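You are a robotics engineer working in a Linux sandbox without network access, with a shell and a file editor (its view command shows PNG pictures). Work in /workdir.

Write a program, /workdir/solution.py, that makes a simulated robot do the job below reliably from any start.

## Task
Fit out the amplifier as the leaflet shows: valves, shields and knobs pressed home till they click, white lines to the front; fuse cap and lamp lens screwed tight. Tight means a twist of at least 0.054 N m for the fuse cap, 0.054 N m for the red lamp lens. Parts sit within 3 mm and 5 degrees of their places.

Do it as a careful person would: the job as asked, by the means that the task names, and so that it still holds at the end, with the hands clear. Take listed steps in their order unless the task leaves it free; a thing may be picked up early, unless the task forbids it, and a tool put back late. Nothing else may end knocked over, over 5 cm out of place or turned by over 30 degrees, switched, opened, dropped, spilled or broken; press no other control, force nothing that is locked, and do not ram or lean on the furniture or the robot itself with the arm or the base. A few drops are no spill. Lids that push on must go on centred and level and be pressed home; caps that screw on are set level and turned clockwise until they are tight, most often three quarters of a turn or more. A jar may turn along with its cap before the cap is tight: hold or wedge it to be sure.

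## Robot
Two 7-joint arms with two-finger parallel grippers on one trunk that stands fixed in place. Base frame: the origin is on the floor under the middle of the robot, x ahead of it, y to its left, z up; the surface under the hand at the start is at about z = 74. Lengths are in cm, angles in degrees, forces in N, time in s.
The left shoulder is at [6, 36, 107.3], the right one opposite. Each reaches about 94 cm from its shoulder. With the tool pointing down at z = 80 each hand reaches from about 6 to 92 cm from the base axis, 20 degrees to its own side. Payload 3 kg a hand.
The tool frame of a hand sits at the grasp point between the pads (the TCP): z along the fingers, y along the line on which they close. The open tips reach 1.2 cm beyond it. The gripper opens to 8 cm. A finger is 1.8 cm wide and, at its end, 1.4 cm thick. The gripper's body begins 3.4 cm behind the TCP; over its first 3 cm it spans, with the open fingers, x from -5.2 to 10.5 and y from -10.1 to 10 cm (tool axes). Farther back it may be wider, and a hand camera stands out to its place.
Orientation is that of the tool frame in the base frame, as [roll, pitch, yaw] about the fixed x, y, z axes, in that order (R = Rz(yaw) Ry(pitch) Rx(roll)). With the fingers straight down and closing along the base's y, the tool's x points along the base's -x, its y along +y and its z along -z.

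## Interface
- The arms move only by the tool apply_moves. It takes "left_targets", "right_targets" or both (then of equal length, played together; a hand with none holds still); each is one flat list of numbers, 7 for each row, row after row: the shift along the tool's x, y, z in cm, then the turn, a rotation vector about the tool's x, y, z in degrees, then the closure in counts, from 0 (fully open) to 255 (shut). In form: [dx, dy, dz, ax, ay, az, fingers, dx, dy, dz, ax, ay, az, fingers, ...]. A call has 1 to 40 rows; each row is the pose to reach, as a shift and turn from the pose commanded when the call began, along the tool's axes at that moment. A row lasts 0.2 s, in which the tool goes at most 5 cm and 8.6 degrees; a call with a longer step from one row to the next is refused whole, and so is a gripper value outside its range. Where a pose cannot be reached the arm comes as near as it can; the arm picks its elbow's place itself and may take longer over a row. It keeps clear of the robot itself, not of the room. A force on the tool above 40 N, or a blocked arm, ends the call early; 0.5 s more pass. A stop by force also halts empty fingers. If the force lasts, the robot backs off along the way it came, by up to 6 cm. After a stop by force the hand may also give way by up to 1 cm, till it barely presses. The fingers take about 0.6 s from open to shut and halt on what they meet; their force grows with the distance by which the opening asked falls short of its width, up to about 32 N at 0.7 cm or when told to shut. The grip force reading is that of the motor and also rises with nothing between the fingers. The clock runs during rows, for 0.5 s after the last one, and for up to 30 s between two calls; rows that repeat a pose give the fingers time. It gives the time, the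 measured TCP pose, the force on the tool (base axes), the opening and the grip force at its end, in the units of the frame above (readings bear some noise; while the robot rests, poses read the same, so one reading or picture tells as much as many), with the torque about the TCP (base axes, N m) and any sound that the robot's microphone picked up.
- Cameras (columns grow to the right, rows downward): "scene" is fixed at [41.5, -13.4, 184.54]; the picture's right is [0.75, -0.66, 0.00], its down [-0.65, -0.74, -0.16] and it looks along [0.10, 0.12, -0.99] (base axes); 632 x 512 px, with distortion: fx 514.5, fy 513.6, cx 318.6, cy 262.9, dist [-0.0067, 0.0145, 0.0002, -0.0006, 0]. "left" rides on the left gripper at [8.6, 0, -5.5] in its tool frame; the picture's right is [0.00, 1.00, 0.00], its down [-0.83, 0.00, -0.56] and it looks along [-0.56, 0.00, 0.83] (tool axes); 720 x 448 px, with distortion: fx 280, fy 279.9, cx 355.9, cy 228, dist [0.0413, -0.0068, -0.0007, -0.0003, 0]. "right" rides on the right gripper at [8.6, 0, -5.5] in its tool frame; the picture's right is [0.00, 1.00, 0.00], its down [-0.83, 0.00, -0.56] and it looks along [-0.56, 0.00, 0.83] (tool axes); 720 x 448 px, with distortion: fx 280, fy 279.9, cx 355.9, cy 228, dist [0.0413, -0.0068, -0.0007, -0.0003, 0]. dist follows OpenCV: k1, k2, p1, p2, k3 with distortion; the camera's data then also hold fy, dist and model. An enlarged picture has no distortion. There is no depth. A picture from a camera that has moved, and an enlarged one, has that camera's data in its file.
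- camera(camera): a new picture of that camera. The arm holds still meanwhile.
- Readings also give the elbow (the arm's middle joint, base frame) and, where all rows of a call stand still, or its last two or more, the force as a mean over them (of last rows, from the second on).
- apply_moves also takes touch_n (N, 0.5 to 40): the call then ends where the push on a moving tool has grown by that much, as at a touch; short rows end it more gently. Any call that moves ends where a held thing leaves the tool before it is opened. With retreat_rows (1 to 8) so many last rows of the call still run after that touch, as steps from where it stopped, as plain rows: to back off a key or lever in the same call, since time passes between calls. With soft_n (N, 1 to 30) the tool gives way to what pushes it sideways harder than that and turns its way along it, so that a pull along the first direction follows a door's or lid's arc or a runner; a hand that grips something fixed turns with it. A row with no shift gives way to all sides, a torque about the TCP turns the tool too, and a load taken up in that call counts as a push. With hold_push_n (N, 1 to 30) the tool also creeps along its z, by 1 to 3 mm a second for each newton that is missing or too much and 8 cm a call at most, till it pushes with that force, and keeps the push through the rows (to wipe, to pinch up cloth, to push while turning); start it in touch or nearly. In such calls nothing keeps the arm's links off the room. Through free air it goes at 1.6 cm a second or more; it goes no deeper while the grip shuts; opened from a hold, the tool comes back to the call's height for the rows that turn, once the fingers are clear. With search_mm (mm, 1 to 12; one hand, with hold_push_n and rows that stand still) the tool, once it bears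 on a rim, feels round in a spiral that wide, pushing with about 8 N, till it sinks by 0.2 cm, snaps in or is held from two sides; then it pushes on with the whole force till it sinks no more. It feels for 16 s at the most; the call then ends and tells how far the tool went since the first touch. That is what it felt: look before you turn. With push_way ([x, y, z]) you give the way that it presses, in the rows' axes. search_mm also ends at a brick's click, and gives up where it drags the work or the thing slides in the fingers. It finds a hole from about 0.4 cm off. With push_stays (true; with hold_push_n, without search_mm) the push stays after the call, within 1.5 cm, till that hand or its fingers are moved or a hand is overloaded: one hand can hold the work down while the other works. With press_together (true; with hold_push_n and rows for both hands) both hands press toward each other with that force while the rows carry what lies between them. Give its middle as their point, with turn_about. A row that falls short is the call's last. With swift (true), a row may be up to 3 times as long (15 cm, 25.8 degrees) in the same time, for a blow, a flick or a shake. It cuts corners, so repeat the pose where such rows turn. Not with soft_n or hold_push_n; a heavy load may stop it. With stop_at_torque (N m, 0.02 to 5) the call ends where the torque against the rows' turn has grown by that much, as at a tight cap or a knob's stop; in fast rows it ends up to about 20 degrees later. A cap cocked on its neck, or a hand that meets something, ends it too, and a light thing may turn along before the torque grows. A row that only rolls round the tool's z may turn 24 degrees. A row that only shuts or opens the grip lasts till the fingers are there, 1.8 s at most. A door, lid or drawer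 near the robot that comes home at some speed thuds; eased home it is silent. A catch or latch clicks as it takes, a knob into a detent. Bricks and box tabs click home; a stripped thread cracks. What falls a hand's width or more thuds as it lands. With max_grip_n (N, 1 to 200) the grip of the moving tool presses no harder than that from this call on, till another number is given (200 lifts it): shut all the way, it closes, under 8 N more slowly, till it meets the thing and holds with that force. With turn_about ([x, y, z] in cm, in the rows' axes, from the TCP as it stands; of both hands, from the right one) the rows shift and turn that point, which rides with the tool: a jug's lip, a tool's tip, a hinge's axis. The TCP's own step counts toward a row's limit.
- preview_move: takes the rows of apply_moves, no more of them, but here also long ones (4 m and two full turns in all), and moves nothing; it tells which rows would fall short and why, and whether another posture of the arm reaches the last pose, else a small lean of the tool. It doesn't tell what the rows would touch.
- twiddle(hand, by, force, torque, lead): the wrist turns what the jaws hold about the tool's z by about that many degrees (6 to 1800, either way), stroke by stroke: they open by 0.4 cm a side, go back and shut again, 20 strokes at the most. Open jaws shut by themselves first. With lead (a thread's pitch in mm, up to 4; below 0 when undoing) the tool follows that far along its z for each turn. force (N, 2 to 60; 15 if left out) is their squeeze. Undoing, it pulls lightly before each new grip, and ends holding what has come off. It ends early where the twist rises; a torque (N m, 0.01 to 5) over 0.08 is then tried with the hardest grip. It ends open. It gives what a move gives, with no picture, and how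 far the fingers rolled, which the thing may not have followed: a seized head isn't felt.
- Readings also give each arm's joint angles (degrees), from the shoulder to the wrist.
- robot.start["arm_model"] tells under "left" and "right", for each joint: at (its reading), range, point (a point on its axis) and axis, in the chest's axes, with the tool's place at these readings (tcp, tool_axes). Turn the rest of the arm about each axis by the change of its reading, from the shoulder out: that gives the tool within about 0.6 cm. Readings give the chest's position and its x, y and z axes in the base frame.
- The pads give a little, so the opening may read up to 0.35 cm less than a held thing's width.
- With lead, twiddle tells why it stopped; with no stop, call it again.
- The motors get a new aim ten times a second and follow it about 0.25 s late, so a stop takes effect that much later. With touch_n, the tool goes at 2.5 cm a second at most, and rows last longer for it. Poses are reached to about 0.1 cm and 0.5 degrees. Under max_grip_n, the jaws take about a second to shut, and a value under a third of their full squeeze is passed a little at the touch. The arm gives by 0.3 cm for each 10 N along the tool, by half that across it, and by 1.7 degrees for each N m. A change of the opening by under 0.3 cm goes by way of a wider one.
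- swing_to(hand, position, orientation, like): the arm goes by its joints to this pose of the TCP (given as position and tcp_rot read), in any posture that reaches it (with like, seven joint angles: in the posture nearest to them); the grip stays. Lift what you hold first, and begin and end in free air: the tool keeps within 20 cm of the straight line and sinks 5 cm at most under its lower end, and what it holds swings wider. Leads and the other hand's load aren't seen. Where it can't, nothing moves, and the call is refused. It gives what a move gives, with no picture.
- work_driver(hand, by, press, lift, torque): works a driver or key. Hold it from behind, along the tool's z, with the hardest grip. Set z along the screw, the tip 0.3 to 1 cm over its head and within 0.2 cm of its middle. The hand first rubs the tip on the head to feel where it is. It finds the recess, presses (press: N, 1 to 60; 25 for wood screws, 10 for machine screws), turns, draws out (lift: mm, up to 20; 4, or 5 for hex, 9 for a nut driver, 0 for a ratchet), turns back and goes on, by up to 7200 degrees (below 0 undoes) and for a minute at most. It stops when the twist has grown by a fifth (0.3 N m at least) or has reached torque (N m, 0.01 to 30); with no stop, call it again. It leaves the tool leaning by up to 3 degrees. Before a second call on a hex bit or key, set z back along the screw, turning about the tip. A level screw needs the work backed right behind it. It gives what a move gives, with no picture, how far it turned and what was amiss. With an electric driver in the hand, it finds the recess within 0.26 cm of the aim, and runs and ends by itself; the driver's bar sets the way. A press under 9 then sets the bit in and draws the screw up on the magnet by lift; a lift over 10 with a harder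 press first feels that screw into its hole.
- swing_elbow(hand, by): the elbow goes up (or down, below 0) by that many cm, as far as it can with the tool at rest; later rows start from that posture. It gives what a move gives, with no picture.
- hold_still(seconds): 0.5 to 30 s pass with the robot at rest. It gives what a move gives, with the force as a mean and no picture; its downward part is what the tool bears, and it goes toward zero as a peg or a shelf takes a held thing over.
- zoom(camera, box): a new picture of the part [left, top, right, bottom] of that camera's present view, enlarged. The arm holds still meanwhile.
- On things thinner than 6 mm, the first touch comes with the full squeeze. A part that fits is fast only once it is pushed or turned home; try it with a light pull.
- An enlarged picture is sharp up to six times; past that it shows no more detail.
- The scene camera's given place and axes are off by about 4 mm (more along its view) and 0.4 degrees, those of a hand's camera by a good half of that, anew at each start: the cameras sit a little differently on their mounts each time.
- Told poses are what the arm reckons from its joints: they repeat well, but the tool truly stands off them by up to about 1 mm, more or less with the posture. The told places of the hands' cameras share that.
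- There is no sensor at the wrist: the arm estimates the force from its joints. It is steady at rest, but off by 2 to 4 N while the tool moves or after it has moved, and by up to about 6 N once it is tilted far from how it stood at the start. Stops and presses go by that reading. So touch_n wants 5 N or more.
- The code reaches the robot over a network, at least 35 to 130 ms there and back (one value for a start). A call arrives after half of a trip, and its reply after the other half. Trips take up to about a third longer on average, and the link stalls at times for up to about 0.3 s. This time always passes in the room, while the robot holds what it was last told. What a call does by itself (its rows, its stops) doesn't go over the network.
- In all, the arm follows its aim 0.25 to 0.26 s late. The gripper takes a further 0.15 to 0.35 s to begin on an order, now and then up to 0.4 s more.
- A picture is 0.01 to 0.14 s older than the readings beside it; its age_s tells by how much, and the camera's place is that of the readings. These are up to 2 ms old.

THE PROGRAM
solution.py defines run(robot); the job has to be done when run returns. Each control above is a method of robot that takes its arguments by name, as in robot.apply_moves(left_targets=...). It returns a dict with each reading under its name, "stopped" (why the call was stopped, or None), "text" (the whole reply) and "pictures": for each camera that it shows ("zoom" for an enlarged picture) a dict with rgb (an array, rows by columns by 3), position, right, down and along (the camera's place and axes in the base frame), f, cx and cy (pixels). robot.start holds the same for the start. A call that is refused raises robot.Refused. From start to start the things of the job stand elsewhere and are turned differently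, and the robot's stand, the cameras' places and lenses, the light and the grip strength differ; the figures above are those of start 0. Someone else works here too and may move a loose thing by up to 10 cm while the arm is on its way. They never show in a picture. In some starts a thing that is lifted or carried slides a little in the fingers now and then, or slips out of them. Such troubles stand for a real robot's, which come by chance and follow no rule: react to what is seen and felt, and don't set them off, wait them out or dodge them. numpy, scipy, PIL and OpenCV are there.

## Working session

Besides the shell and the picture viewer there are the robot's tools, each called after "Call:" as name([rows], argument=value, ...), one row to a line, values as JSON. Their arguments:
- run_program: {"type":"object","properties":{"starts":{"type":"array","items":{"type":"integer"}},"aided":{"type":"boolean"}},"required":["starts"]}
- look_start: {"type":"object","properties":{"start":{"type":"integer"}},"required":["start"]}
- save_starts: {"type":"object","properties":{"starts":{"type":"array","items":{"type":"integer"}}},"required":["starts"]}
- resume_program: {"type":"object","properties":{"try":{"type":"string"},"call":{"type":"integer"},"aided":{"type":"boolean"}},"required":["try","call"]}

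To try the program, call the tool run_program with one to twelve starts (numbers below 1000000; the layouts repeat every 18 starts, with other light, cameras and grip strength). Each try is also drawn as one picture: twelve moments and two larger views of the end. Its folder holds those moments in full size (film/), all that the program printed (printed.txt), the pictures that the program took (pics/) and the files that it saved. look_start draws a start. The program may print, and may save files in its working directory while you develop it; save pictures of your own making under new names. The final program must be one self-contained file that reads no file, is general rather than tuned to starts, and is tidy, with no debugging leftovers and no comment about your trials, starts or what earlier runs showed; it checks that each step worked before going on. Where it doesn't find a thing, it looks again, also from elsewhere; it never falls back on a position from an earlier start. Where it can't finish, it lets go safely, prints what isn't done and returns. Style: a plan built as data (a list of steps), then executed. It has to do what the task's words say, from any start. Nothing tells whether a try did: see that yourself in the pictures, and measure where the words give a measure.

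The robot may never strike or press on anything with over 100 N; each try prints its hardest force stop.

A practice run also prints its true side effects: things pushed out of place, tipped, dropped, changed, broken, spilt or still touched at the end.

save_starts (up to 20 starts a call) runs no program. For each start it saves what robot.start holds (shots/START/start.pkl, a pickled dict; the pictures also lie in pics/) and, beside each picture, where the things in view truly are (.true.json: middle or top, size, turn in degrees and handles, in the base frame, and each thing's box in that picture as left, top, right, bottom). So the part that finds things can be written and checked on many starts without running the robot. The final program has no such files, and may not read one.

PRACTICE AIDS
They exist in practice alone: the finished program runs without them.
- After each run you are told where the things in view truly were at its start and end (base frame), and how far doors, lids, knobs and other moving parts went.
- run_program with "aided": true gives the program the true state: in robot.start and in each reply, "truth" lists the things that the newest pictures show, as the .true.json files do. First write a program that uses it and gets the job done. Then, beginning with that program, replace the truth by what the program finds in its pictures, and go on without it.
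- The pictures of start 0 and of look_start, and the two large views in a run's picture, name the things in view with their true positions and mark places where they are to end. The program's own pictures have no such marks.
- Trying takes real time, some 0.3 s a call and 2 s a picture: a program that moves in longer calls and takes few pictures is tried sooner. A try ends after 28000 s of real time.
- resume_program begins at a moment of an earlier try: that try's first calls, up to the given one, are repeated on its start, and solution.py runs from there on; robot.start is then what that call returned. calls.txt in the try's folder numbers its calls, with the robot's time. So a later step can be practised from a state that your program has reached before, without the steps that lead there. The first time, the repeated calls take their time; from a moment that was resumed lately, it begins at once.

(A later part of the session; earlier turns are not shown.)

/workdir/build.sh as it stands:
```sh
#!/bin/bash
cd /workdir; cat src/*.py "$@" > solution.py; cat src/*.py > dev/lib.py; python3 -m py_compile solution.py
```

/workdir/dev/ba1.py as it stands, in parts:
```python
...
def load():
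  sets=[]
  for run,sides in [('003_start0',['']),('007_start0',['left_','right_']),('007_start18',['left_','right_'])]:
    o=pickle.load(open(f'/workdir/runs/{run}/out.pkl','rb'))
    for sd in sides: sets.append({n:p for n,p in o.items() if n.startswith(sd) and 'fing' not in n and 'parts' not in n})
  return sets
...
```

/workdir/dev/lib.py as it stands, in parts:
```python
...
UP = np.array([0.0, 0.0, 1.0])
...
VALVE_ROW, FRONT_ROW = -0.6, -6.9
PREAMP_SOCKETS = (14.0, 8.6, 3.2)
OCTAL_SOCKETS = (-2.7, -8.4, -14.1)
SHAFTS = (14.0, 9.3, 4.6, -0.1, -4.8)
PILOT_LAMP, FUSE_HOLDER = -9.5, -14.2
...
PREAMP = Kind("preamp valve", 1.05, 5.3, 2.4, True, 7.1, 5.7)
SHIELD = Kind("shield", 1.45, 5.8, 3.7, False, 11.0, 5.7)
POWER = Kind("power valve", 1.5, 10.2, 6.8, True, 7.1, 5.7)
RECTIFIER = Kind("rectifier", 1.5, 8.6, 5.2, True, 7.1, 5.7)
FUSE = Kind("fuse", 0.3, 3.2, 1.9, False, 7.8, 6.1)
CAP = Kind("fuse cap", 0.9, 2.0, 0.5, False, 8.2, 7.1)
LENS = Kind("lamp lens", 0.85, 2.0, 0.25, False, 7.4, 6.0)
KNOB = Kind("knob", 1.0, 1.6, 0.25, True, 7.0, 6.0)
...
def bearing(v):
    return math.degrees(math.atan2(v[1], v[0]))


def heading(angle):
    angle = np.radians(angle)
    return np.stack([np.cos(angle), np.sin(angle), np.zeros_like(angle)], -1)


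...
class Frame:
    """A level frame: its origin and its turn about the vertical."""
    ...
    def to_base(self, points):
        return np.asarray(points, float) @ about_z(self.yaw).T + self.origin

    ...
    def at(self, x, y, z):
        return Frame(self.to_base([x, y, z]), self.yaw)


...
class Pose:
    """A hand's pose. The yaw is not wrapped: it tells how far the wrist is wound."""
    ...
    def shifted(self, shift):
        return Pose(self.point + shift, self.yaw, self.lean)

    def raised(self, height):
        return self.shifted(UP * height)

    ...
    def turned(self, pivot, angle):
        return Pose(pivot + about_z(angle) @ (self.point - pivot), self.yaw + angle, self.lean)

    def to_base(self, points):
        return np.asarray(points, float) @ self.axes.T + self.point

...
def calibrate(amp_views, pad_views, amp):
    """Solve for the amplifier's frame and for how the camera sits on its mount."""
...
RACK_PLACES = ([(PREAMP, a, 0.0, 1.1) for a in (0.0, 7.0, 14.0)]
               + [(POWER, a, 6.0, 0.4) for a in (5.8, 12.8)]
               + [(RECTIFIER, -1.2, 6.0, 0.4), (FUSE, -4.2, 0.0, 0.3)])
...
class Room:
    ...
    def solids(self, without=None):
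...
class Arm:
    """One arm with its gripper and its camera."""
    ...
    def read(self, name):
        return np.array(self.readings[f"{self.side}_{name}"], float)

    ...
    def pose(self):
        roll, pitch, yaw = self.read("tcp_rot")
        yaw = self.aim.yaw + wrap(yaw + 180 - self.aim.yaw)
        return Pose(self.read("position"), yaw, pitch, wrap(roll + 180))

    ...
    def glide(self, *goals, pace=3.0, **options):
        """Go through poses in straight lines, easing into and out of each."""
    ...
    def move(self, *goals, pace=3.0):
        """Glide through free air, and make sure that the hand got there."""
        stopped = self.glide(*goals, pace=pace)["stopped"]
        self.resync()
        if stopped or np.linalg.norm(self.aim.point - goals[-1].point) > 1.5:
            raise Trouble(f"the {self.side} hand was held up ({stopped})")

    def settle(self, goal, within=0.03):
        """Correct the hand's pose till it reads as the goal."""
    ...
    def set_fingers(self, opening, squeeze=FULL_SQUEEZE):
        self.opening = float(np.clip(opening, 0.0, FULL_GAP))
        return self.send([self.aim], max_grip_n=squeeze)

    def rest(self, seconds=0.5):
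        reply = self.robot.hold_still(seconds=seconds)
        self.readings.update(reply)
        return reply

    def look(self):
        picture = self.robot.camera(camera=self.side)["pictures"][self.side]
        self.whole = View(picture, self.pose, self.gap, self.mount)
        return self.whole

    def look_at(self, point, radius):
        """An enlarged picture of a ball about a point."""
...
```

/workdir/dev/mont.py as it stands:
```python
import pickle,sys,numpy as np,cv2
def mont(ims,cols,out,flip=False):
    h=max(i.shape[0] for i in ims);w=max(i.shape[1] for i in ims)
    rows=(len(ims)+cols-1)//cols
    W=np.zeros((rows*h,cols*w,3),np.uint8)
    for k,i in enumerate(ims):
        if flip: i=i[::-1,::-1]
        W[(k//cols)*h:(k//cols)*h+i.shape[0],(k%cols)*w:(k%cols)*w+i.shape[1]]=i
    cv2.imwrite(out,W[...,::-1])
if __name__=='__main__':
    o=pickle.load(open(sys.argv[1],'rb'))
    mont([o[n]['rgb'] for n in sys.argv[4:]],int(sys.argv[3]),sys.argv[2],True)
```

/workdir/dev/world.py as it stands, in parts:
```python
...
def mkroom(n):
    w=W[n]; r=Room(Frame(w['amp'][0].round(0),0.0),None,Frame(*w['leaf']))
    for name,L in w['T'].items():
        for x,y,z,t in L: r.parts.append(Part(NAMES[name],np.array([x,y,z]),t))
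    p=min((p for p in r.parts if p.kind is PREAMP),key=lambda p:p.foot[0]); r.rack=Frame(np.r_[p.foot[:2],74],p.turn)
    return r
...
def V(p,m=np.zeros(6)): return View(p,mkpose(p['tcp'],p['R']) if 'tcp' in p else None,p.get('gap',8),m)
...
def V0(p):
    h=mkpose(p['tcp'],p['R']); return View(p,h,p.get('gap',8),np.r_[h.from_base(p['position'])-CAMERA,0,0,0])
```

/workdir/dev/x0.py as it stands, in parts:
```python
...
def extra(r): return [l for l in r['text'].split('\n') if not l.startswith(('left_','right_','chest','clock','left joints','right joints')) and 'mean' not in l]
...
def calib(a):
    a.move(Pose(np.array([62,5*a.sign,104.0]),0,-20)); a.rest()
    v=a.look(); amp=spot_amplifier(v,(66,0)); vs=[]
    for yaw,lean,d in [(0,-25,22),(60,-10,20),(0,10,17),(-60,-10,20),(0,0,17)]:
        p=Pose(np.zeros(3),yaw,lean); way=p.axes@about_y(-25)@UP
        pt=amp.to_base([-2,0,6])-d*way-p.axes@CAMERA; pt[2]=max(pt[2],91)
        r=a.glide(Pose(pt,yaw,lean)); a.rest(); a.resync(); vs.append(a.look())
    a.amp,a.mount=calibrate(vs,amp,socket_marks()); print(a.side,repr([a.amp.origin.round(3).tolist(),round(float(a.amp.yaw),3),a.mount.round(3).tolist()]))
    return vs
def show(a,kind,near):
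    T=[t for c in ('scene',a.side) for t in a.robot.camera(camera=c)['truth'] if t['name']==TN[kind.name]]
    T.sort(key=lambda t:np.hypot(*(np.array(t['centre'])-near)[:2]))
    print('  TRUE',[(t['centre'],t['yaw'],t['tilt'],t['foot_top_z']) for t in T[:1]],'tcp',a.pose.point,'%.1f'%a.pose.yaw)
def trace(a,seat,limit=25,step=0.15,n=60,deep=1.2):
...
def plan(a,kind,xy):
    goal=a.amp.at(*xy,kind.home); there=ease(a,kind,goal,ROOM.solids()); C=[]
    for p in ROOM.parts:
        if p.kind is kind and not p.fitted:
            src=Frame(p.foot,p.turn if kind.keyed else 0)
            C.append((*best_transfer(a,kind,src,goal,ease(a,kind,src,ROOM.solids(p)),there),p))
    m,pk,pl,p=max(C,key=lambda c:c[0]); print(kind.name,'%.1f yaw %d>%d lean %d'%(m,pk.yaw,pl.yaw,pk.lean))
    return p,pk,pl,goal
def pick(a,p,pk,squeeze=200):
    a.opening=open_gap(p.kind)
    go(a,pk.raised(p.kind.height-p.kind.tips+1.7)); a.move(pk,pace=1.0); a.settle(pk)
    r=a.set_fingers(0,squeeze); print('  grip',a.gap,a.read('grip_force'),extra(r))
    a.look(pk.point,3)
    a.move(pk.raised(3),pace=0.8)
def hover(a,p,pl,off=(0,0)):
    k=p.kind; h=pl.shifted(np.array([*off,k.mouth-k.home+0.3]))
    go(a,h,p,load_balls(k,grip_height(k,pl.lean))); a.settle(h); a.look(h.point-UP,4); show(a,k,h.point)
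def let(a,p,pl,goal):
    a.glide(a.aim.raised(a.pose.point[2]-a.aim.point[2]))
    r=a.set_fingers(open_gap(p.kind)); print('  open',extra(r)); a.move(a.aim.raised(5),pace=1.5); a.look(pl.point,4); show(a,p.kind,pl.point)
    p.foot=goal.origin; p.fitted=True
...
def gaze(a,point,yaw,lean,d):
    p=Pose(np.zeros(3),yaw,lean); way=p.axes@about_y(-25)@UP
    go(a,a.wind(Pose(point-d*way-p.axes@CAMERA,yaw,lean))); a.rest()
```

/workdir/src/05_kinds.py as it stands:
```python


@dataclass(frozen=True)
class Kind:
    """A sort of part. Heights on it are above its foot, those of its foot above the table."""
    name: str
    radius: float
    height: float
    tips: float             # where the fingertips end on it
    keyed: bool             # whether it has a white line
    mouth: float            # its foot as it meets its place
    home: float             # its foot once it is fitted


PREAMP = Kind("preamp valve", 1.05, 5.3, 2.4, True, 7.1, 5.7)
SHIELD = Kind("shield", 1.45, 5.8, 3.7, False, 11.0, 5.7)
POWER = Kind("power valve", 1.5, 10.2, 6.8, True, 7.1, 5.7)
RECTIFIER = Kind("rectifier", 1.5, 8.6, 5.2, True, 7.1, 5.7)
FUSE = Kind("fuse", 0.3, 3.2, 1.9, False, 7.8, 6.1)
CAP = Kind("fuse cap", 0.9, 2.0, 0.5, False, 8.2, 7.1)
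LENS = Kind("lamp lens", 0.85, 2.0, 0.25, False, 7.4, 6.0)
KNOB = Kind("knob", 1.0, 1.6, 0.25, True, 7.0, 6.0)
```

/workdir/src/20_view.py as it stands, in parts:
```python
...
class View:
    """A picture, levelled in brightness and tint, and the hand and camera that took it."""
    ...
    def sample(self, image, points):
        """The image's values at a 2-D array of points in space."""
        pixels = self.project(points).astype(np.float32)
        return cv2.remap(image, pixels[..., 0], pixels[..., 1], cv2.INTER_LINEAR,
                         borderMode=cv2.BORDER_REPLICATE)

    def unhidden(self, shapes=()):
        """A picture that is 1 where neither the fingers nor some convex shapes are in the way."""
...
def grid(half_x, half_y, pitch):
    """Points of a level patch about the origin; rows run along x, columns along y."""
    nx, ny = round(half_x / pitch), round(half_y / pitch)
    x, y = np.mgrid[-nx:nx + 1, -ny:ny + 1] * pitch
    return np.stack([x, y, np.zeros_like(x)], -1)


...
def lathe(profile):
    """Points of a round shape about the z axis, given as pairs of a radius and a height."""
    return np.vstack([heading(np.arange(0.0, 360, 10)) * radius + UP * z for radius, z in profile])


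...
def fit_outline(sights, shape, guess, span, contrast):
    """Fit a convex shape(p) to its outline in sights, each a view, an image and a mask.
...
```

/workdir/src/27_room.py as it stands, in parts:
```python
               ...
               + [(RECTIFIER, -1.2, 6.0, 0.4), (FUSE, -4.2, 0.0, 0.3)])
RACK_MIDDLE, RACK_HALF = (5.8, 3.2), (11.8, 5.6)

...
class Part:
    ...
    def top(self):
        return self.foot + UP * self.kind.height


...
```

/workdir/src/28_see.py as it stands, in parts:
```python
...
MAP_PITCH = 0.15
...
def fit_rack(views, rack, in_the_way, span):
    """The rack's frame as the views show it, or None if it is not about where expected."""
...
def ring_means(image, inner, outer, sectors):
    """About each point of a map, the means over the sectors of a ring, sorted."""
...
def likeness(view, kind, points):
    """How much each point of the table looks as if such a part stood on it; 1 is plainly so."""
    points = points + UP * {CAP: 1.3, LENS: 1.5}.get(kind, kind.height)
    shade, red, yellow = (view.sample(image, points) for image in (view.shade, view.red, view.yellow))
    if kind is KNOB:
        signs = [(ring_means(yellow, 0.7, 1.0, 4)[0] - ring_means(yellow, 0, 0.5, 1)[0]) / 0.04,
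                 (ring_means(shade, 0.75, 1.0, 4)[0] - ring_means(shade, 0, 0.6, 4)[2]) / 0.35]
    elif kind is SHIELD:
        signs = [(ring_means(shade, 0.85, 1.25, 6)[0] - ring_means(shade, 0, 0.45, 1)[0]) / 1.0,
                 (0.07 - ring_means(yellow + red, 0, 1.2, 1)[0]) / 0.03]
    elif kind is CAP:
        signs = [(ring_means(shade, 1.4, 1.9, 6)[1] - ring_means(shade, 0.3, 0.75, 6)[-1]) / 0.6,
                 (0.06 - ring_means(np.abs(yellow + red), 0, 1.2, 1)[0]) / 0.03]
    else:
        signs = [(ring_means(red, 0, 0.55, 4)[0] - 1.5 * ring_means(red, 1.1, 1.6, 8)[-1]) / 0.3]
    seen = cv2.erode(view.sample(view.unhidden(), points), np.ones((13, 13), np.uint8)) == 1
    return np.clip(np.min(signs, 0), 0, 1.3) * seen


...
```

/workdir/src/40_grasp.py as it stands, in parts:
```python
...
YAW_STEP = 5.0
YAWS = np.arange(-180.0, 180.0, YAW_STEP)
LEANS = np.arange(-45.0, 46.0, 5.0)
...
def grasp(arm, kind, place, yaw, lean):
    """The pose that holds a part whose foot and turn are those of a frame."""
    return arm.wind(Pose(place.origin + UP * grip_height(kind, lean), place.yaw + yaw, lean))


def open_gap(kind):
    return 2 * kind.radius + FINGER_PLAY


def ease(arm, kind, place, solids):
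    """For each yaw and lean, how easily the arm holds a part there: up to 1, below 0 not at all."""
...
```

```bash
cd /workdir/dev && cat > t9.py <<'EOF'
from world import *
from mont import mont
def truerack(r):
    def e(p):
        f=Frame(np.r_[p[:2],74],p[2]); return np.concatenate([min(((q.foot-f.to_base([a,b,0]))[:2] for q in r.parts if q.kind is k),key=np.linalg.norm) for k,a,b,z in RACK_PLACES])
    fit=least_squares(e,[*r.rack.origin[:2],r.rack.yaw]); return Frame(np.r_[fit.x[:2],74],fit.x[2])
if __name__=='__main__':
  ims=[]
  for n in (4,5,8,17):
    d=pickle.load(open(f'../runs/011_start{n}/out.pkl','rb')); r=mkroom(n); rk=truerack(r)
    vs=[V0(d[k]) for k in d if k[0]=='left']; a,m=calibrate(vs,vs,r.amp)
    s=pickle.load(open(f'../survey/{n}.pkl','rb')); vs=[V(s['L0'],m),V(s['L1'],m),V(d['left','park'],m),V(d['left','wide'],m)]
    def shape(p): return rk.to_base((np.array([(x,y,0) for x in (p[0]+.5,p[1]-.5) for y in (p[2]+.5,p[3]-.5)])[:,None]+lathe(((.5,0),(.5,1.8)))[::3]).reshape(-1,3))
    way=[q.foot+lathe(((q.kind.radius+.3,0),(q.kind.radius+.3,q.kind.height))) for q in r.parts]
    print(fit_outline([(v,np.minimum(v.red,v.yellow),v.unhidden(way)) for v in vs],shape,[-6,17.6,-2.4,8.8],1.2,.04))
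    v=vs[0]; P=rk.to_base(grid(14,8,.05)+[5.8,3,1.8])
    ims+=[np.clip(v.sample(v.rgb,P)*150,0,255).astype(np.uint8)[::-1,::-1]]
  mont(ims,4,'../v/a.png')
EOF
python3 t9.py; grep -A20 "START 6 " ../v/truth.txt | grep cap;  python3 -c "
import pickle
for n in range(18):
    T=pickle.load(open(f'/workdir/survey/{n}.pkl','rb'))['truth']
    from collections import Counter
    print(n,dict(Counter(t['name'][-8:] for t in T)).values(),end='; ')
"
```

```text
(array([-5.73, 17.23, -2.68,  8.53]), np.float64(0.5833333333333334))
(array([-5.63, 17.33, -2.54,  8.57]), np.float64(0.4875))
(array([-5.68, 17.2 , -2.74,  8.51]), np.float64(0.4708333333333333))
(array([-5.77, 17.17, -2.56,  8.62]), np.float64(0.5625))
    fuse cap [54.3, -33.2, 75.0] [1.8, 1.8, 2.0] 79.0 0 [74.0, 76.0] 
0 dict_values([1, 3, 3, 3, 5, 1, 1]); 1 dict_values([1, 3, 3, 3, 5, 1]); 2 dict_values([1, 3, 3, 3, 5, 1]); 3 dict_values([1, 3, 3, 3, 5, 1]); 4 dict_values([1, 3, 3, 3, 5, 1]); 5 dict_values([1, 3, 3, 3, 5, 1]); 6 dict_values([1, 3, 3, 3, 5, 1]); 7 dict_values([1, 3, 3, 3, 5, 1]); 8 dict_values([1, 3, 3, 3, 5, 1]); 9 dict_values([1, 3, 3, 3, 5, 1]); 10 dict_values([1, 3, 3, 3, 5, 1]); 11 dict_values([1, 3, 3, 3, 5, 1]); 12 dict_values([1, 3, 3, 3, 5, 1]); 13 dict_values([1, 3, 3, 3, 5, 1]); 14 dict_values([1, 3, 3, 3, 5, 1]); 15 dict_values([1, 3, 3, 3, 5, 1]); 16 dict_values([1, 3, 3, 3, 5, 1]); 17 dict_values([1, 3, 3, 3, 5, 1]); 
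```

View /workdir/v/a.png

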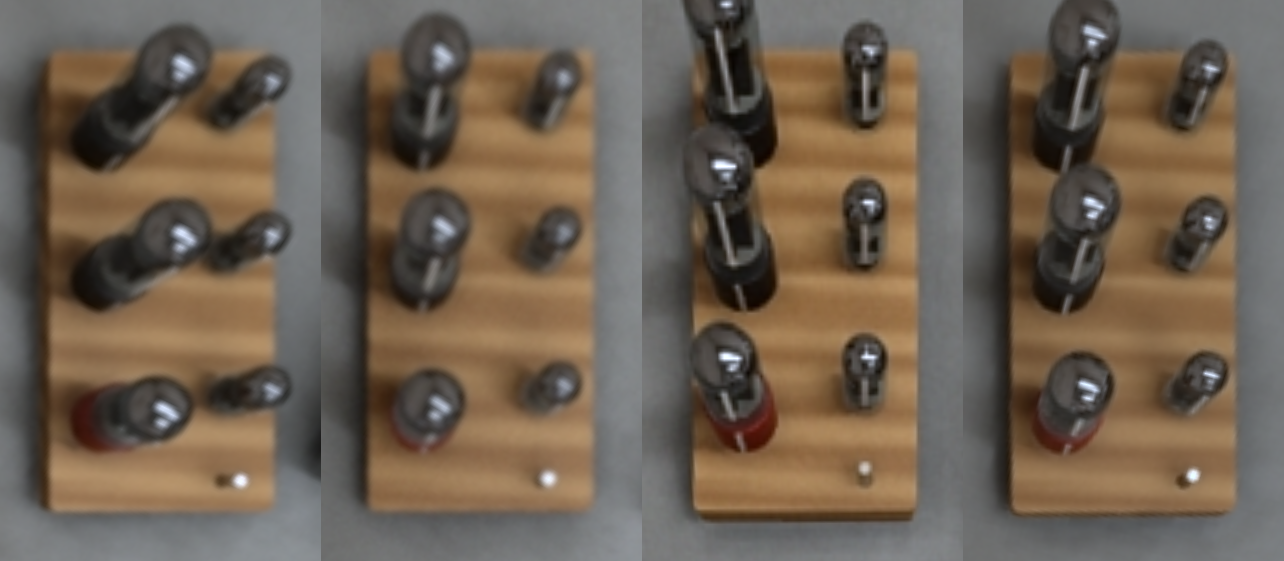

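```bash
cd /workdir && sed -i 's/RACK_MIDDLE, RACK_HALF = (5.8, 3.2), (11.8, 5.6)/RACK_MIDDLE, RACK_HALF = (5.8, 3.0), (11.5, 5.6)/' src/27_room.py && cat >> src/28_see.py <<'EOF'


OUTLINES = {KNOB: ((0.72, 1.6),), SHIELD: ((0.65, 5.8),), CAP: ((0.88, 0.0), (0.9, 1.9), (0.8, 2.0)),
            LENS: ((0.73, 1.1), (0.68, 1.45), (0.52, 1.74), (0.28, 1.93), (0.02, 2.0))}


def line_turn(view, top):
    """The turn of a knob's white line in the frame of its top, or None if there is no line."""
    angles = np.arange(0.0, 360, 0.5)
    spokes = heading(angles + 180)[:, None] * np.linspace(0.25, 0.62, 12)[:, None]
    light = view.sample(view.gray, top.to_base(spokes)).mean(1)
    if light.max() < 1.5 * np.median(light):
        return None
    return bearing((light > (light.max() + np.median(light)) / 2) @ heading(angles))


def fit_part(view, kind, near, reach=1.2):
    """The foot and turn of such a part standing near a place, or None."""
    points = grid(reach + 2.0, reach + 2.0, MAP_PITCH) + near
    scores = cv2.GaussianBlur(likeness(view, kind, points), (0, 0), 1.0)
    scores[np.linalg.norm(points - near, axis=-1) > reach] = 0
    if scores.max() < 0.25:
        return None
    rough = points[np.unravel_index(scores.argmax(), scores.shape)]
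    shape = rough + lathe(OUTLINES[kind])
    sights = [(view, view.red if kind is LENS else -view.shade, view.unhidden())]
    shift, share = fit_outline(sights, lambda p: shape + (*p, 0), np.zeros(2), 0.3, 0.15)
    foot = rough + (*shift, 0)
    turn = line_turn(view, Frame(foot + UP * kind.height)) if kind.keyed else 0.0
    return Frame(foot, turn) if share > 0.45 and turn is not None else None
EOF
python3 - <<'EOF'
s=open('dev/x0.py').read()
s=s.replace("a.look(pk.point,3)","snap(a,'grip',pk.point,3)").replace("a.look(h.point-UP,4)","snap(a,'hover',h.point-UP,4)").replace("a.look(pl.point,4)","snap(a,'after',pl.point,3)")
s=s.replace('''a.move(pk,pace=1.0); a.settle(pk)
''','''a.rest()
    if p.kind in OUTLINES:
        f=fit_part(snap(a,'pre',p.top,3.5),p.kind,p.foot); print('  fit',f.origin-p.foot,'%.1f'%(f.yaw-p.turn)); pk=pk.shifted(f.origin-p.foot)
    else:
        v=snap(a,'pre'); f=fit_rack([v],ROOM.rack,[q.foot+lathe(((q.kind.radius+.3,0),(q.kind.radius+.3,q.kind.height))) for q in ROOM.parts],.6); print('  rack',f and (f.origin-ROOM.rack.origin,f.yaw-ROOM.rack.yaw)); snap(a,'pre',p.top,3.5)
    a.move(pk,pace=1.0); a.settle(pk)
''')
s+='''
OUT=[]
def snap(a,name,at=None,radius=3):
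    v=a.look() if at is None else a.look_at(at,radius)
    OUT.append((name,dict(rgb=np.clip(v.rgb*110,0,255).astype(np.uint8),f=v.focal[0],fy=v.focal[1],cx=v.centre[0],cy=v.centre[1],dist=v.dist,tcp=v.hand.point,R=v.hand.axes,gap=v.gap,mount=a.mount))); pickle.dump(OUT,open('out.pkl','wb')); return v
def resume5(robot,done):
    global ROOM,ARMS
    rd=dict(robot.start);L=Arm(robot,'left',rd);R=Arm(robot,'right',rd); ARMS=L,R
    R.amp,R.mount=Frame(np.array([66.07,4.01,74.01]),.09),np.array([-0.29,0.02,0.16,0.03,-0.1,-0.34])
    L.amp,L.mount=Frame(np.array([66.01,3.98,74.04]),-.04),np.array([0.1,0.01,0.15,-0.1,0.01,-0.23])
    ROOM=mkroom(5,R.amp); L.look(); R.look()
    for k,x,y in STEPS[:done]:
        p=next(p for p in ROOM.parts if p.kind is k and not p.fitted); p.fitted=True; p.foot=R.amp.to_base([x,y,k.home])
    return L,R
STEPS=[(PREAMP,VALVE_ROW,y) for y in PREAMP_SOCKETS]+[(SHIELD,VALVE_ROW,y) for y in PREAMP_SOCKETS]+[(k,VALVE_ROW,y) for k,y in zip((POWER,POWER,RECTIFIER),OCTAL_SOCKETS)]+[(FUSE,FRONT_ROW,FUSE_HOLDER),(CAP,FRONT_ROW,FUSE_HOLDER),(LENS,FRONT_ROW,PILOT_LAMP)]+[(KNOB,FRONT_ROW,y) for y in SHAFTS]
'''
open('dev/x0.py','w').write(s)
EOF
cat > dev/x5.py <<'EOF'
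def run(robot):
    L,R=resume5(robot,9)
    fit(L,FUSE,(FRONT_ROW,FUSE_HOLDER),limit=7,squeeze=10,deep=0.0)
    gaze(L,L.amp.to_base([FRONT_ROW,FUSE_HOLDER,8]),0,30,17); snap(L,'fuse',L.amp.to_base([FRONT_ROW,FUSE_HOLDER,8]),2.5)
    for y,off in zip(SHAFTS[1:],[(0,0),(.12,0),(0,.2)]): fit(R,KNOB,(FRONT_ROW,y),off,limit=22)
    p,pk,pl,goal=plan(R,CAP,(FRONT_ROW,FUSE_HOLDER)); pick(R,p,pk)
    pl=pl.raised(.6); hover(R,p,pl); trace(R,pl.point[2]-.6,6,step=.1); snap(R,'on',pl.point,3); show(R,CAP,pl.point)
EOF
./build.sh dev/w0.py dev/x0.py dev/x5.py
```

```text
(no output)
```

Call:
resume_program(try="010_start5", call=550, aided=true)

```text
start 5: the program crashed; ended at 745 s after 51 calls; force stops 0; side effects: none; picture: runs/013_start5/film.png
truly, at the start (base frame, cm): fuse middle [54.7, 28.2, 75.9], turned -60.0 degrees; small preamp valve middle [58.3, 30.3, 77.7], turned -60.0 degrees; valve shield middle [77.9, -21.0, 76.9], turned -99.0 degrees; small preamp valve middle [64.4, 33.8, 77.7], turned -60.0 degrees; valve shield middle [71.9, -24.9, 76.9], turned -124.0 degrees; small preamp valve middle [70.5, 37.3, 77.7], turned -60.0 degrees; valve shield middle [79.7, -31.5, 76.9], turned -88.0 degrees; black power valve middle [60.4, 38.4, 79.5], turned -60.0 degrees; black power valve middle [66.4, 41.9, 79.5], turned -60.0 degrees; red rectifier valve middle [54.3, 34.9, 78.7], turned -60.0 degrees; cream knob middle [46.5, -8.0, 74.8], turned -127.0 degrees; cream knob middle [49.7, -24.1, 74.8], turned -89.0 degrees; cream knob middle [66.8, -32.8, 74.8], turned -121.0 degrees; cream knob middle [62.5, -18.4, 74.8], turned 17.0 degrees; cream knob middle [65.0, -26.7, 74.8], turned -116.0 degrees; fuse cap middle [71.3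, -15.8, 75.0], turned 67.0 degrees
truly, at the end (base frame, cm): fuse middle [59.1, -10.2, 81.2], turned -15.0 degrees; valve shield middle [65.4, 18.0, 82.7], turned 166.0 degrees; valve shield middle [65.4, 12.6, 82.7], turned 89.0 degrees; valve shield middle [65.4, 7.2, 82.7], turned -55.0 degrees; black power valve middle [65.4, 1.3, 84.8], turned -90.0 degrees; black power valve middle [65.3, -4.4, 84.8], turned -91.0 degrees; red rectifier valve middle [65.4, -10.1, 84.0], turned -90.0 degrees; cream knob middle [46.5, -8.0, 74.8], turned -127.0 degrees; cream knob middle [49.7, -24.1, 74.8], turned -89.0 degrees; cream knob middle [66.8, -32.8, 74.8], turned -121.0 degrees; cream knob middle [62.5, -18.4, 74.8], turned 17.0 degrees; cream knob middle [65.0, -26.7, 74.8], turned -116.0 degrees; fuse cap middle [71.3, -15.8, 75.0], turned 67.0 degrees; red lamp lens middle [73.5, -31.6, 75.0], turned -174.0 degrees; amplifier chassis middle [66.0, 4.0, 80.0], turned -90.0 degrees; red jack plug middle [61.2, -38.3, 74.7], turned -90.0 degrees
fuse 2.3 yaw 0>44 lean 0
  rack (array([0.1 , 0.03, 0.  ]), np.float64(-0.2322590201837862))
  grip 0.58 10.7 []
  TRUE [([59.1, -10.2, 83.7], -15.0, 0, [82.1, 85.3])] tcp [ 59.11 -10.19  85.22] 45.0
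    
  open []
  TRUE [([59.1, -10.2, 81.2], -15.0, 0, [79.6, 82.8])] tcp [ 59.13 -10.25  88.17] 45.0
knob 2.3 yaw 158>195 lean 0
Traceback (most recent call last):
  File "solution.py", line 1004, in run
    for y,off in zip(SHAFTS[1:],[(0,0),(.12,0),(0,.2)]): fit(R,KNOB,(FRONT_ROW,y),off,limit=22)
                                                         ~~~^^^^^^^^^^^^^^^^^^^^^^^^^^^^^^^^^^^
  File "solution.py", line 979, in fit
    p,pk,pl,goal=plan(a,kind,xy); pick(a,p,pk,squeeze); hover(a,p,pl,off)
                                  ~~~~^^^^^^^^^^^^^^^^
  File "solution.py", line 964, in pick
    f=fit_part(snap(a,'pre',p.top,3.5),p.kind,p.foot); print('  fit',f.origin-p.foot,'%.1f'%(f.yaw-p.turn)); pk=pk.shifted(f.origin-p.foot)
                                                                     ^^^^^^^^
AttributeError: 'NoneType' object has no attribute 'origin'
```

```bash
cd /workdir/dev && cat > sm.py <<'EOF'
# montage of snaps: sm.py RUN cols scale idx...
import sys,pickle,cv2,numpy as np
from mont import mont
O=pickle.load(open(f'/workdir/runs/{sys.argv[1]}/out.pkl','rb')); s=float(sys.argv[3])
I=[int(i) for i in sys.argv[4:]] or range(len(O)); ims=[]
for i in I:
    im=cv2.resize(O[i][1]['rgb'][::-1,::-1],None,fx=s,fy=s,interpolation=cv2.INTER_AREA); cv2.putText(im,f'{i} {O[i][0]}',(3,14),0,.5,(0,255,0),1); ims.append(im)
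mont(ims,int(sys.argv[2]),'/workdir/v/a.png')
EOF
python3 sm.py 013_start5 4 0.45; cat > t10.py <<'EOF'
from world import *
O=pickle.load(open('../runs/013_start5/out.pkl','rb')); p=O[-1][1]; v=V(p,p['mount']); near=np.r_[p['tcp'][:2],74]
P=grid(3.2,3.2,MAP_PITCH)+near; s=likeness(v,KNOB,P); print(s.max(),P[np.unravel_index(s.argmax(),s.shape)]-near)
print(fit_outline([(v,-v.shade,v.unhidden())],lambda q:near+(q[0],q[1],0)+lathe(((q[2],1.6),)),[0,0,.72],.3,.15))
EOF
python3 t10.py
```

```text
0.39203718 [-0.15  0.15  0.  ]
(array([-0.12,  0.08,  0.88]), np.float64(0.9583333333333334))
```

View /workdir/v/a.png

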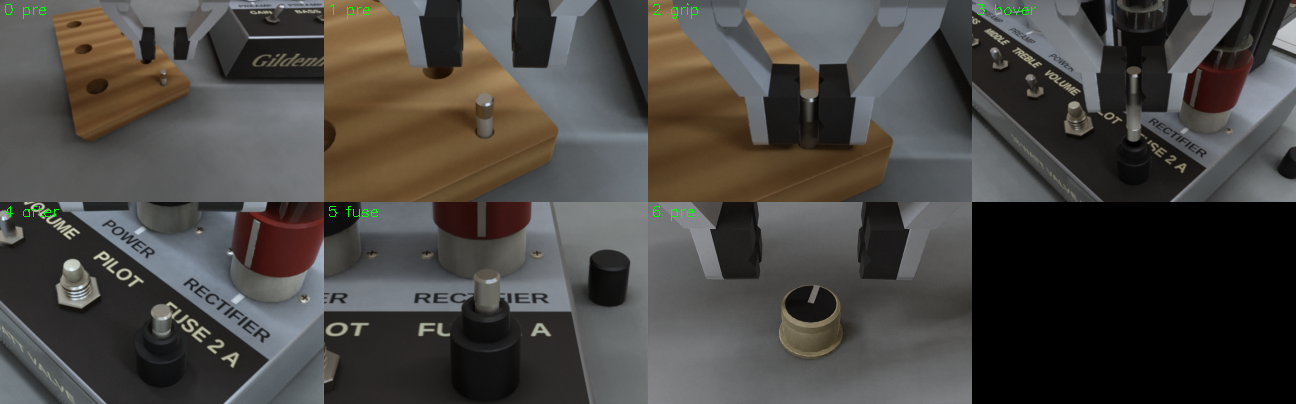

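```bash
cd /workdir/dev && cat > t11.py <<'EOF'
from world import *
np.set_printoptions(precision=3)
d=pickle.load(open('../runs/010_start5/out.pkl','rb'))
def mk(o):
    v=View(dict(rgb=o['rgb']*110,f=o['focal'][0],cx=o['centre'][0],cy=o['centre'][1]),Pose(np.zeros(3)),8,np.zeros(6)); v.eye=o['told_eye']; v.axes=o['told_axes']; return v
r=mkroom(5)
for k,prof,g in ((KNOB,lambda q:((q[0],1.6),),[.88]),(SHIELD,lambda q:((q[0],5.8),),[.65]),(CAP,lambda q:((q[0],0),(q[1],q[2]),(q[3],q[4])),[.88,.9,1.9,.8,2]),
   (LENS,lambda q:[(q[0]*math.cos(a),2-q[1]+q[1]*math.sin(a)) for a in np.radians([0,22,45,67,88])],[.73,.9])):
    p=min((p for p in r.parts if p.kind is k),key=lambda p:p.foot[0]); foot=p.foot if k is not LENS else np.array([73.5,-31.6,74])
    vs=[mk(o) for kk,o in d.items() if kk[0]==k.name]
    S=[(v,v.red if k is LENS else -v.shade,np.ones_like(v.gray)) for v in vs]
    print(k.name,fit_outline(S,lambda q:foot+q[:3]+lathe(prof(q[3:])),[0,0,0]+g,.3,.15))
    if k is KNOB:
        S=[(v,v.yellow,np.ones_like(v.gray)) for v in vs]
        print(k.name,fit_outline(S,lambda q:foot+q[:3]+lathe(((q[3],0),(q[3],.2),(q[4],1.5),(q[4]-.05,1.6))),[0,0,0,1.15,1],.3,.02))
EOF
python3 t11.py
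```

```text
knob (array([-0.085, -0.075, -0.034,  0.888]), np.float64(0.6805555555555556))
knob (array([ 0.148, -0.062, -0.34 ,  1.218,  1.06 ]), np.float64(0.5861111111111111))
shield (array([-0.086, -0.102, -0.041,  0.696]), np.float64(0.7055555555555556))
fuse cap (array([ 0.021, -0.092, -0.05 ,  1.012,  0.858,  1.89 ,  0.8  ,  2.   ]), np.float64(0.5416666666666666))
lamp lens (array([-0.146, -0.105,  0.109,  0.793,  1.17 ]), np.float64(0.5583333333333333))
```

```bash
cd /workdir && python3 - <<'EOF'
s=open('src/28_see.py').read()
a=s.index('OUTLINES ='); b=s.index('def line_turn')
s=s[:a]+'''OUTLINES = {KNOB: ((0.88, 1.6),), SHIELD: ((0.7, 5.8),), CAP: ((0.88, 0.0), (0.88, 1.9), (0.8, 2.0)),
            LENS: ((0.76, 1.1), (0.71, 1.45), (0.54, 1.74), (0.3, 1.93), (0.02, 2.0))}


'''+s[b:]
s=s.replace('''ring_means(yellow, 0.7, 1.0, 4)[0] - ring_means(yellow, 0, 0.5, 1)[0]) / 0.04,
                 (ring_means(shade, 0.75, 1.0, 4)[0] - ring_means(shade, 0, 0.6, 4)[2]) / 0.35]''','''ring_means(yellow, 0.85, 1.15, 4)[1] - ring_means(yellow, 0, 0.6, 1)[0]) / 0.04,
                 (ring_means(shade, 0.9, 1.2, 4)[0] - ring_means(shade, 0.2, 0.75, 4)[2]) / 0.4]''')
s=s.replace("np.linspace(0.25, 0.62, 12)","np.linspace(0.3, 0.78, 12)")
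open('src/28_see.py','w').write(s)
EOF
cat > dev/x5.py <<'EOF'
def run(robot):
    L,R=resume5(robot,10)
    for k in (CAP,LENS):
        p=min((p for p in ROOM.parts if p.kind is k),key=lambda p:p.foot[0])
        for yaw,lean,d in ((0,-20,18),(120,25,19),(-60,15,19),(20,30,19)):
            try: gaze(R,p.top,yaw,lean,d); snap(R,k.name,p.top-UP,2.5)
            except Trouble as e: print(e)
    for y,off in zip(SHAFTS[1:3]+SHAFTS[:1],[(0,0),(.12,0),(0,.2)]): fit(R,KNOB,(FRONT_ROW,y),off,limit=22)
    p,pk,pl,goal=plan(R,CAP,(FRONT_ROW,FUSE_HOLDER)); pick(R,p,pk)
    pl=pl.raised(.6); hover(R,p,pl); trace(R,pl.point[2]-.6,6,step=.1); snap(R,'on',pl.point,3); show(R,CAP,pl.point)
EOF
./build.sh dev/w0.py dev/x0.py dev/x5.py; tail -2 runs/013_start5/calls.txt
```

```text
600 745.3 s hold_still
601 745.4 s zoom
```

Call:
resume_program(try="013_start5", call=601, aided=true)

```text
start 5: the program ran to its end; ended at 998 s after 211 calls; force stops 0; side effects: amp fuse cap is still touched; picture: runs/014_start5/film.png
truly, at the start (base frame, cm): fuse middle [54.7, 28.2, 75.9], turned -60.0 degrees; small preamp valve middle [58.3, 30.3, 77.7], turned -60.0 degrees; valve shield middle [77.9, -21.0, 76.9], turned -99.0 degrees; small preamp valve middle [64.4, 33.8, 77.7], turned -60.0 degrees; valve shield middle [71.9, -24.9, 76.9], turned -124.0 degrees; small preamp valve middle [70.5, 37.3, 77.7], turned -60.0 degrees; valve shield middle [79.7, -31.5, 76.9], turned -88.0 degrees; black power valve middle [60.4, 38.4, 79.5], turned -60.0 degrees; black power valve middle [66.4, 41.9, 79.5], turned -60.0 degrees; red rectifier valve middle [54.3, 34.9, 78.7], turned -60.0 degrees; cream knob middle [46.5, -8.0, 74.8], turned -127.0 degrees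; cream knob middle [49.7, -24.1, 74.8], turned -89.0 degrees; cream knob middle [66.8, -32.8, 74.8], turned -121.0 degrees; cream knob middle [62.5, -18.4, 74.8], turned 17.0 degrees; cream knob middle [65.0, -26.7, 74.8], turned -116.0 degrees; fuse cap middle [71.3, -15.8, 75.0], turned 67.0 degrees
truly, at the end (base frame, cm): valve shield middle [65.4, 18.0, 82.7], turned 166.0 degrees; valve shield middle [65.4, 12.6, 82.7], turned 89.0 degrees; valve shield middle [65.4, 7.2, 82.7], turned -55.0 degrees; black power valve middle [65.4, 1.3, 84.8], turned -90.0 degrees; black power valve middle [65.4, -4.4, 84.8], turned -91.0 degrees; red rectifier valve middle [65.4, -10.1, 84.0], turned -90.0 degrees; cream knob middle [59.1, 13.3, 80.7], turned -89.0 degrees; cream knob middle [59.1, 8.6, 80.7], turned -90.0 degrees; cream knob middle [59.1, 18.0, 80.8], turned -86.0 degrees; cream knob middle [62.5, -18.4, 74.8], turned 17.0 degrees; cream knob middle [65.0, -26.7, 74.8], turned -116.0 degrees; fuse cap middle [59.1, -10.2, 82.6], turned 21.0 degrees; red lamp lens middle [73.5, -31.6, 75.0], turned -174.0 degrees; amplifier chassis middle [66.0, 4.0, 80.0], turned -90.0 degrees; red jack plug middle [61.2, -38.3, 74.7], turned -90.0 degrees; red jack plug middle [61.2, -42.7, 74.7], turned -90.0 degrees
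the right hand has no free way
knob 2.3 yaw 158>195 lean 0
  fit [0.07 0.01 0.  ] 0.8
  grip 2.02 21.1 []
  TRUE [([59.0, 13.3, 82.2], -89.0, 0, [81.4, 83.0])] tcp [59.08 13.34 82.88] 195.0
    -0.35/-0.13[1 1 5]['heard: snap'] -0.50/-0.13[-0 -0 7] -0.65/-0.13[-2 -2 12] -0.80/-0.14[-2 -3 14] -0.95/-0.14[-3 -4 15] -1.10/-0.31[-5 -2 16] -1.25/-0.33[-3 -2 17]
  open []
  TRUE [([59.1, 13.3, 80.7], -89.0, 0, [79.9, 81.5])] tcp [59.18 13.25 86.19] 194.8
knob 2.2 yaw 181>180 lean 0
  fit [-0.01  0.01  0.  ] -0.3
  grip 1.94 20.7 []
  TRUE [([59.3, 8.6, 82.1], -90.0, 0, [81.3, 82.9])] tcp [59.31  8.62 82.77] 180.3
    0.71/0.88[-3 -1 6] 0.56/0.82[-3 -1 8] -0.04/-0.00[-1 1 4] -0.19/-0.09[-0 -0 4]['heard: snap'] -0.34/-0.09[-2 -0 7] -0.49/-0.09[-4 -1 10] -0.64/-0.09[-4 -1 12] -0.79/-0.10[-6 -2 15] -0.94/-0.10[-7 -4 16] -1.09/-0.26[-5 -4 19] -1.24/-0.27[-6 -5 21]
  open []
  TRUE [([59.1, 8.6, 80.7], -90.0, 0, [79.9, 81.5])] tcp [59.29  8.63 86.19] 180.2
knob 2.2 yaw 149>180 lean -5
  fit [ 0.1  -0.03  0.  ] -0.0
  grip 1.93 21.2 []
  TRUE [([59.1, 18.3, 82.1], -90.0, 0, [81.3, 82.9])] tcp [59.15 18.28 82.85] 179.8
    0.70/1.05[-1 2 4] 0.55/1.04[-4 -1 9] 0.40/1.05[-2 1 8] 0.25/1.02[-3 0 11] 0.10/1.01[-3 -0 13] -0.05/1.00[-2 0 15] -0.20/0.97[-2 -0 17] -0.35/0.98[-2 1 19] -0.50/0.96[-1 -0 22]
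  open []
  TRUE [([59.1, 18.0, 80.8], -86.0, 0, [80.0, 81.6])] tcp [59.18 18.21 87.52] 179.8
fuse cap 2.2 yaw 90>45 lean 10
  fit [0.1  0.01 0.  ] -157.0
  grip 1.75 21.1 []
  TRUE [([59.1, -10.2, 84.1], 22.0, 0, [83.1, 85.1])] tcp [ 59.21 -10.18  84.96] 45.3
    0.51/0.51[2 0 4] 0.41/0.51[3 -1 5] 0.31/0.51[4 0 6]
  TRUE [([59.1, -10.2, 82.6], 21.0, 0, [81.6, 83.6])] tcp [ 59.2  -10.2   83.46] 45.3
```

```bash
cd /workdir/dev; head -c 1500 ../runs/014_start5/printed.txt; python3 sm.py 014_start5 5 0.4
```

```text
the right hand has no free way
knob 2.3 yaw 158>195 lean 0
  fit [0.07 0.01 0.  ] 0.8
  grip 2.02 21.1 []
  TRUE [([59.0, 13.3, 82.2], -89.0, 0, [81.4, 83.0])] tcp [59.08 13.34 82.88] 195.0
    -0.35/-0.13[1 1 5]['heard: snap'] -0.50/-0.13[-0 -0 7] -0.65/-0.13[-2 -2 12] -0.80/-0.14[-2 -3 14] -0.95/-0.14[-3 -4 15] -1.10/-0.31[-5 -2 16] -1.25/-0.33[-3 -2 17]
  open []
  TRUE [([59.1, 13.3, 80.7], -89.0, 0, [79.9, 81.5])] tcp [59.18 13.25 86.19] 194.8
knob 2.2 yaw 181>180 lean 0
  fit [-0.01  0.01  0.  ] -0.3
  grip 1.94 20.7 []
  TRUE [([59.3, 8.6, 82.1], -90.0, 0, [81.3, 82.9])] tcp [59.31  8.62 82.77] 180.3
    0.71/0.88[-3 -1 6] 0.56/0.82[-3 -1 8] -0.04/-0.00[-1 1 4] -0.19/-0.09[-0 -0 4]['heard: snap'] -0.34/-0.09[-2 -0 7] -0.49/-0.09[-4 -1 10] -0.64/-0.09[-4 -1 12] -0.79/-0.10[-6 -2 15] -0.94/-0.10[-7 -4 16] -1.09/-0.26[-5 -4 19] -1.24/-0.27[-6 -5 21]
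  open []
  TRUE [([59.1, 8.6, 80.7], -90.0, 0, [79.9, 81.5])] tcp [59.29  8.63 86.19] 180.2
knob 2.2 yaw 149>180 lean -5
  fit [ 0.1  -0.03  0.  ] -0.0
  grip 1.93 21.2 []
  TRUE [([59.1, 18.3, 82.1], -90.0, 0, [81.3, 82.9])] tcp [59.15 18.28 82.85] 179.8
    0.70/1.05[-1 2 4] 0.55/1.04[-4 -1 9] 0.40/1.05[-2 1 8] 0.25/1.02[-3 0 11] 0.10/1.01[-3 -0 13] -0.05/1.00[-2 0 15] -0.20/0.97[-2 -0 17] -0.35/0.98[-2 1 19] -0.50/0.96[-1 -0 22]
  open []
  TRUE [([59.1, 18.0, 80.8], -86.0, 0, [80.0, 81.6])] tcp [59.18 18.21 87.52] 179.8
fuse cap 2.2 yaw 90>45 lean 10
  fit [0.1  0.01 0.  ] -157.0
  grip 1.75 21.1 []
  TRUE [([59.1, -10.2,
```

View /workdir/v/a.png

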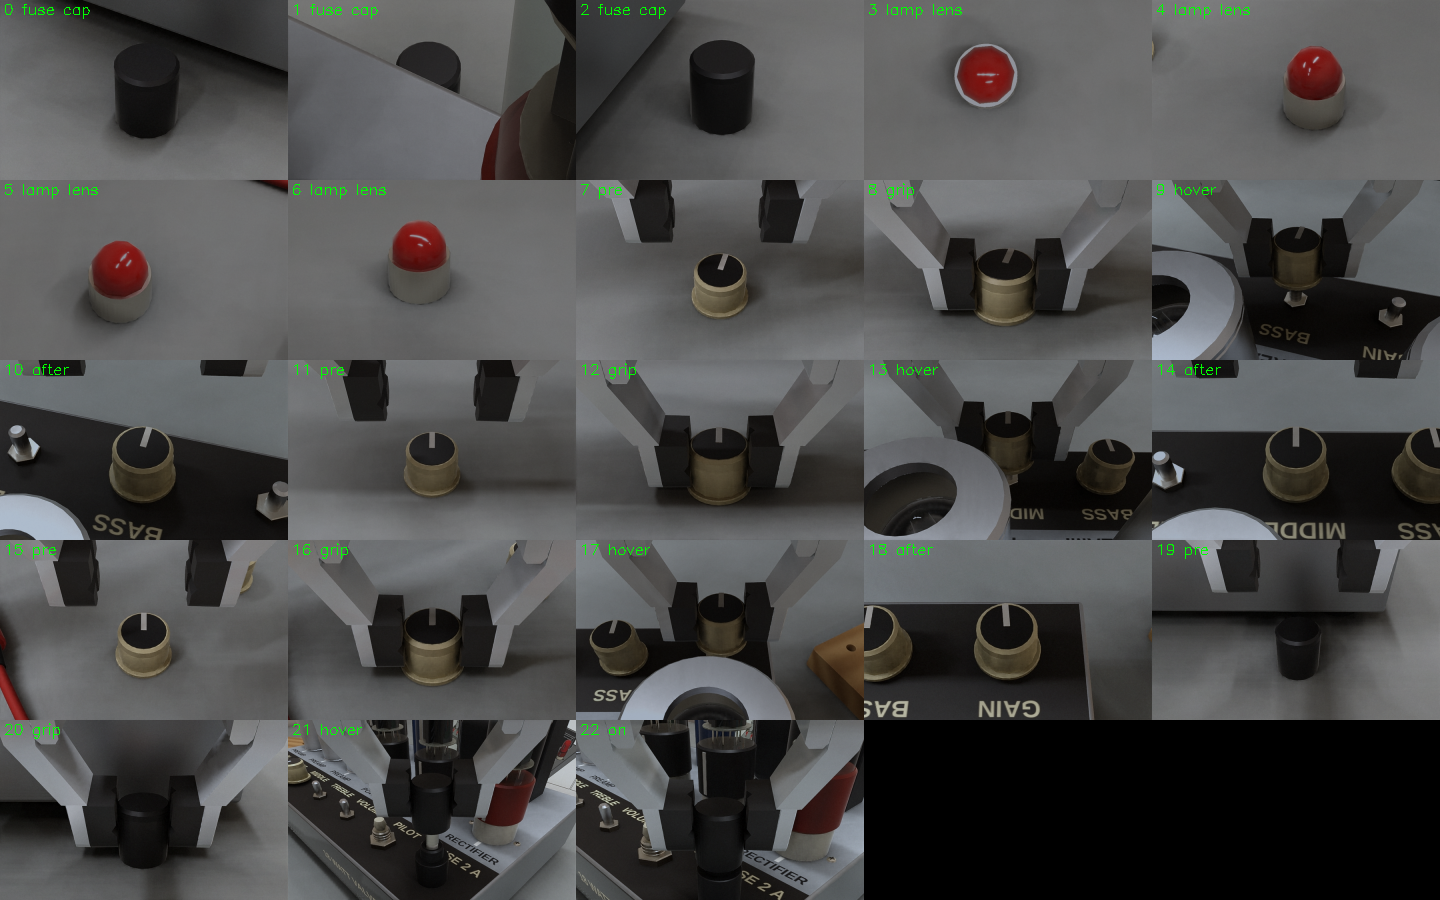

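```bash
cd /workdir
sed -i 's/^CAP = .*/CAP = Kind("fuse cap", 0.9, 2.0, 0.4, False, 8.8, 7.2)/; s/^KNOB = .*/KNOB = Kind("knob", 1.05, 1.6, 0.25, True, 7.0, 5.9)/' src/05_kinds.py
cat >> src/40_grasp.py <<'EOF'


def sweeps(marks):
    """For each yaw and lean, how far the hand can turn clockwise from there with room to spare."""
    free = marks > 0.25
    going, sweep = free.copy(), np.zeros(marks.shape)
    for step in range(1, 25):
        going &= np.roll(free, step, 0)
        sweep += YAW_STEP * going
    return sweep
EOF
cat > dev/x6.py <<'EOF'
def strokes(a,kind,xy,foot,grips):
    goal=a.amp.at(*xy,kind.home); sw=sweeps(ease(a,kind,goal,ROOM.solids()))
    print(kind.name,[(int(l),int(YAWS[sw[:,j].argmax()]),int(sw[:,j].max())) for j,l in enumerate(LEANS)])
    i,j=np.unravel_index((sw-1.2*np.abs(LEANS)).argmax(),sw.shape)
    for g in grips:
        st=grasp(a,kind,a.amp.at(*xy,foot),YAWS[i],LEANS[j])
        a.set_fingers(open_gap(kind)); a.move(st); a.settle(st); a.set_fingers(0,g); a.rest(); t0=a.read('ft_torque'); f0=a.force; o=[]
        gap=a.gap; a.glide(a.aim.raised(-.1))
        for k in range(int(sw[i,j]//15)):
            r=a.glide(a.aim.turned(a.aim.point,-15)); o.append('%.3f%s'%((a.read('ft_torque')-t0)[2],extra(r) or ''))
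        print('g',g,gap,' '.join(o),a.force-f0,end=''); show(a,kind,goal.origin)
        foot=max(foot-.04,kind.home)
    a.set_fingers(open_gap(kind)); a.move(a.aim.raised(4)); snap(a,'after',goal.origin+UP,3); show(a,kind,goal.origin)
def run(robot):
    L,R=resume5(robot,10)
    for p in ROOM.parts:
        if p.kind is CAP: p.foot=np.array([0,0,0.])
    strokes(R,CAP,(FRONT_ROW,FUSE_HOLDER),7.6,[8]*9+[14,200,200])
    p,pk,pl,goal=plan(R,LENS,(FRONT_ROW,PILOT_LAMP)); pick(R,p,pk)
    hover(R,p,pl); trace(R,pl.point[2],6,step=.1); snap(R,'on',pl.point,3); show(R,LENS,pl.point)
    strokes(R,LENS,(FRONT_ROW,PILOT_LAMP),R.pose.point[2]-pl.point[2]+LENS.home,[8]*11+[14,200,200])
EOF
./build.sh dev/w0.py dev/x0.py dev/x6.py; tail -1 runs/014_start5/calls.txt
```

```text
812 998.4 s camera
```

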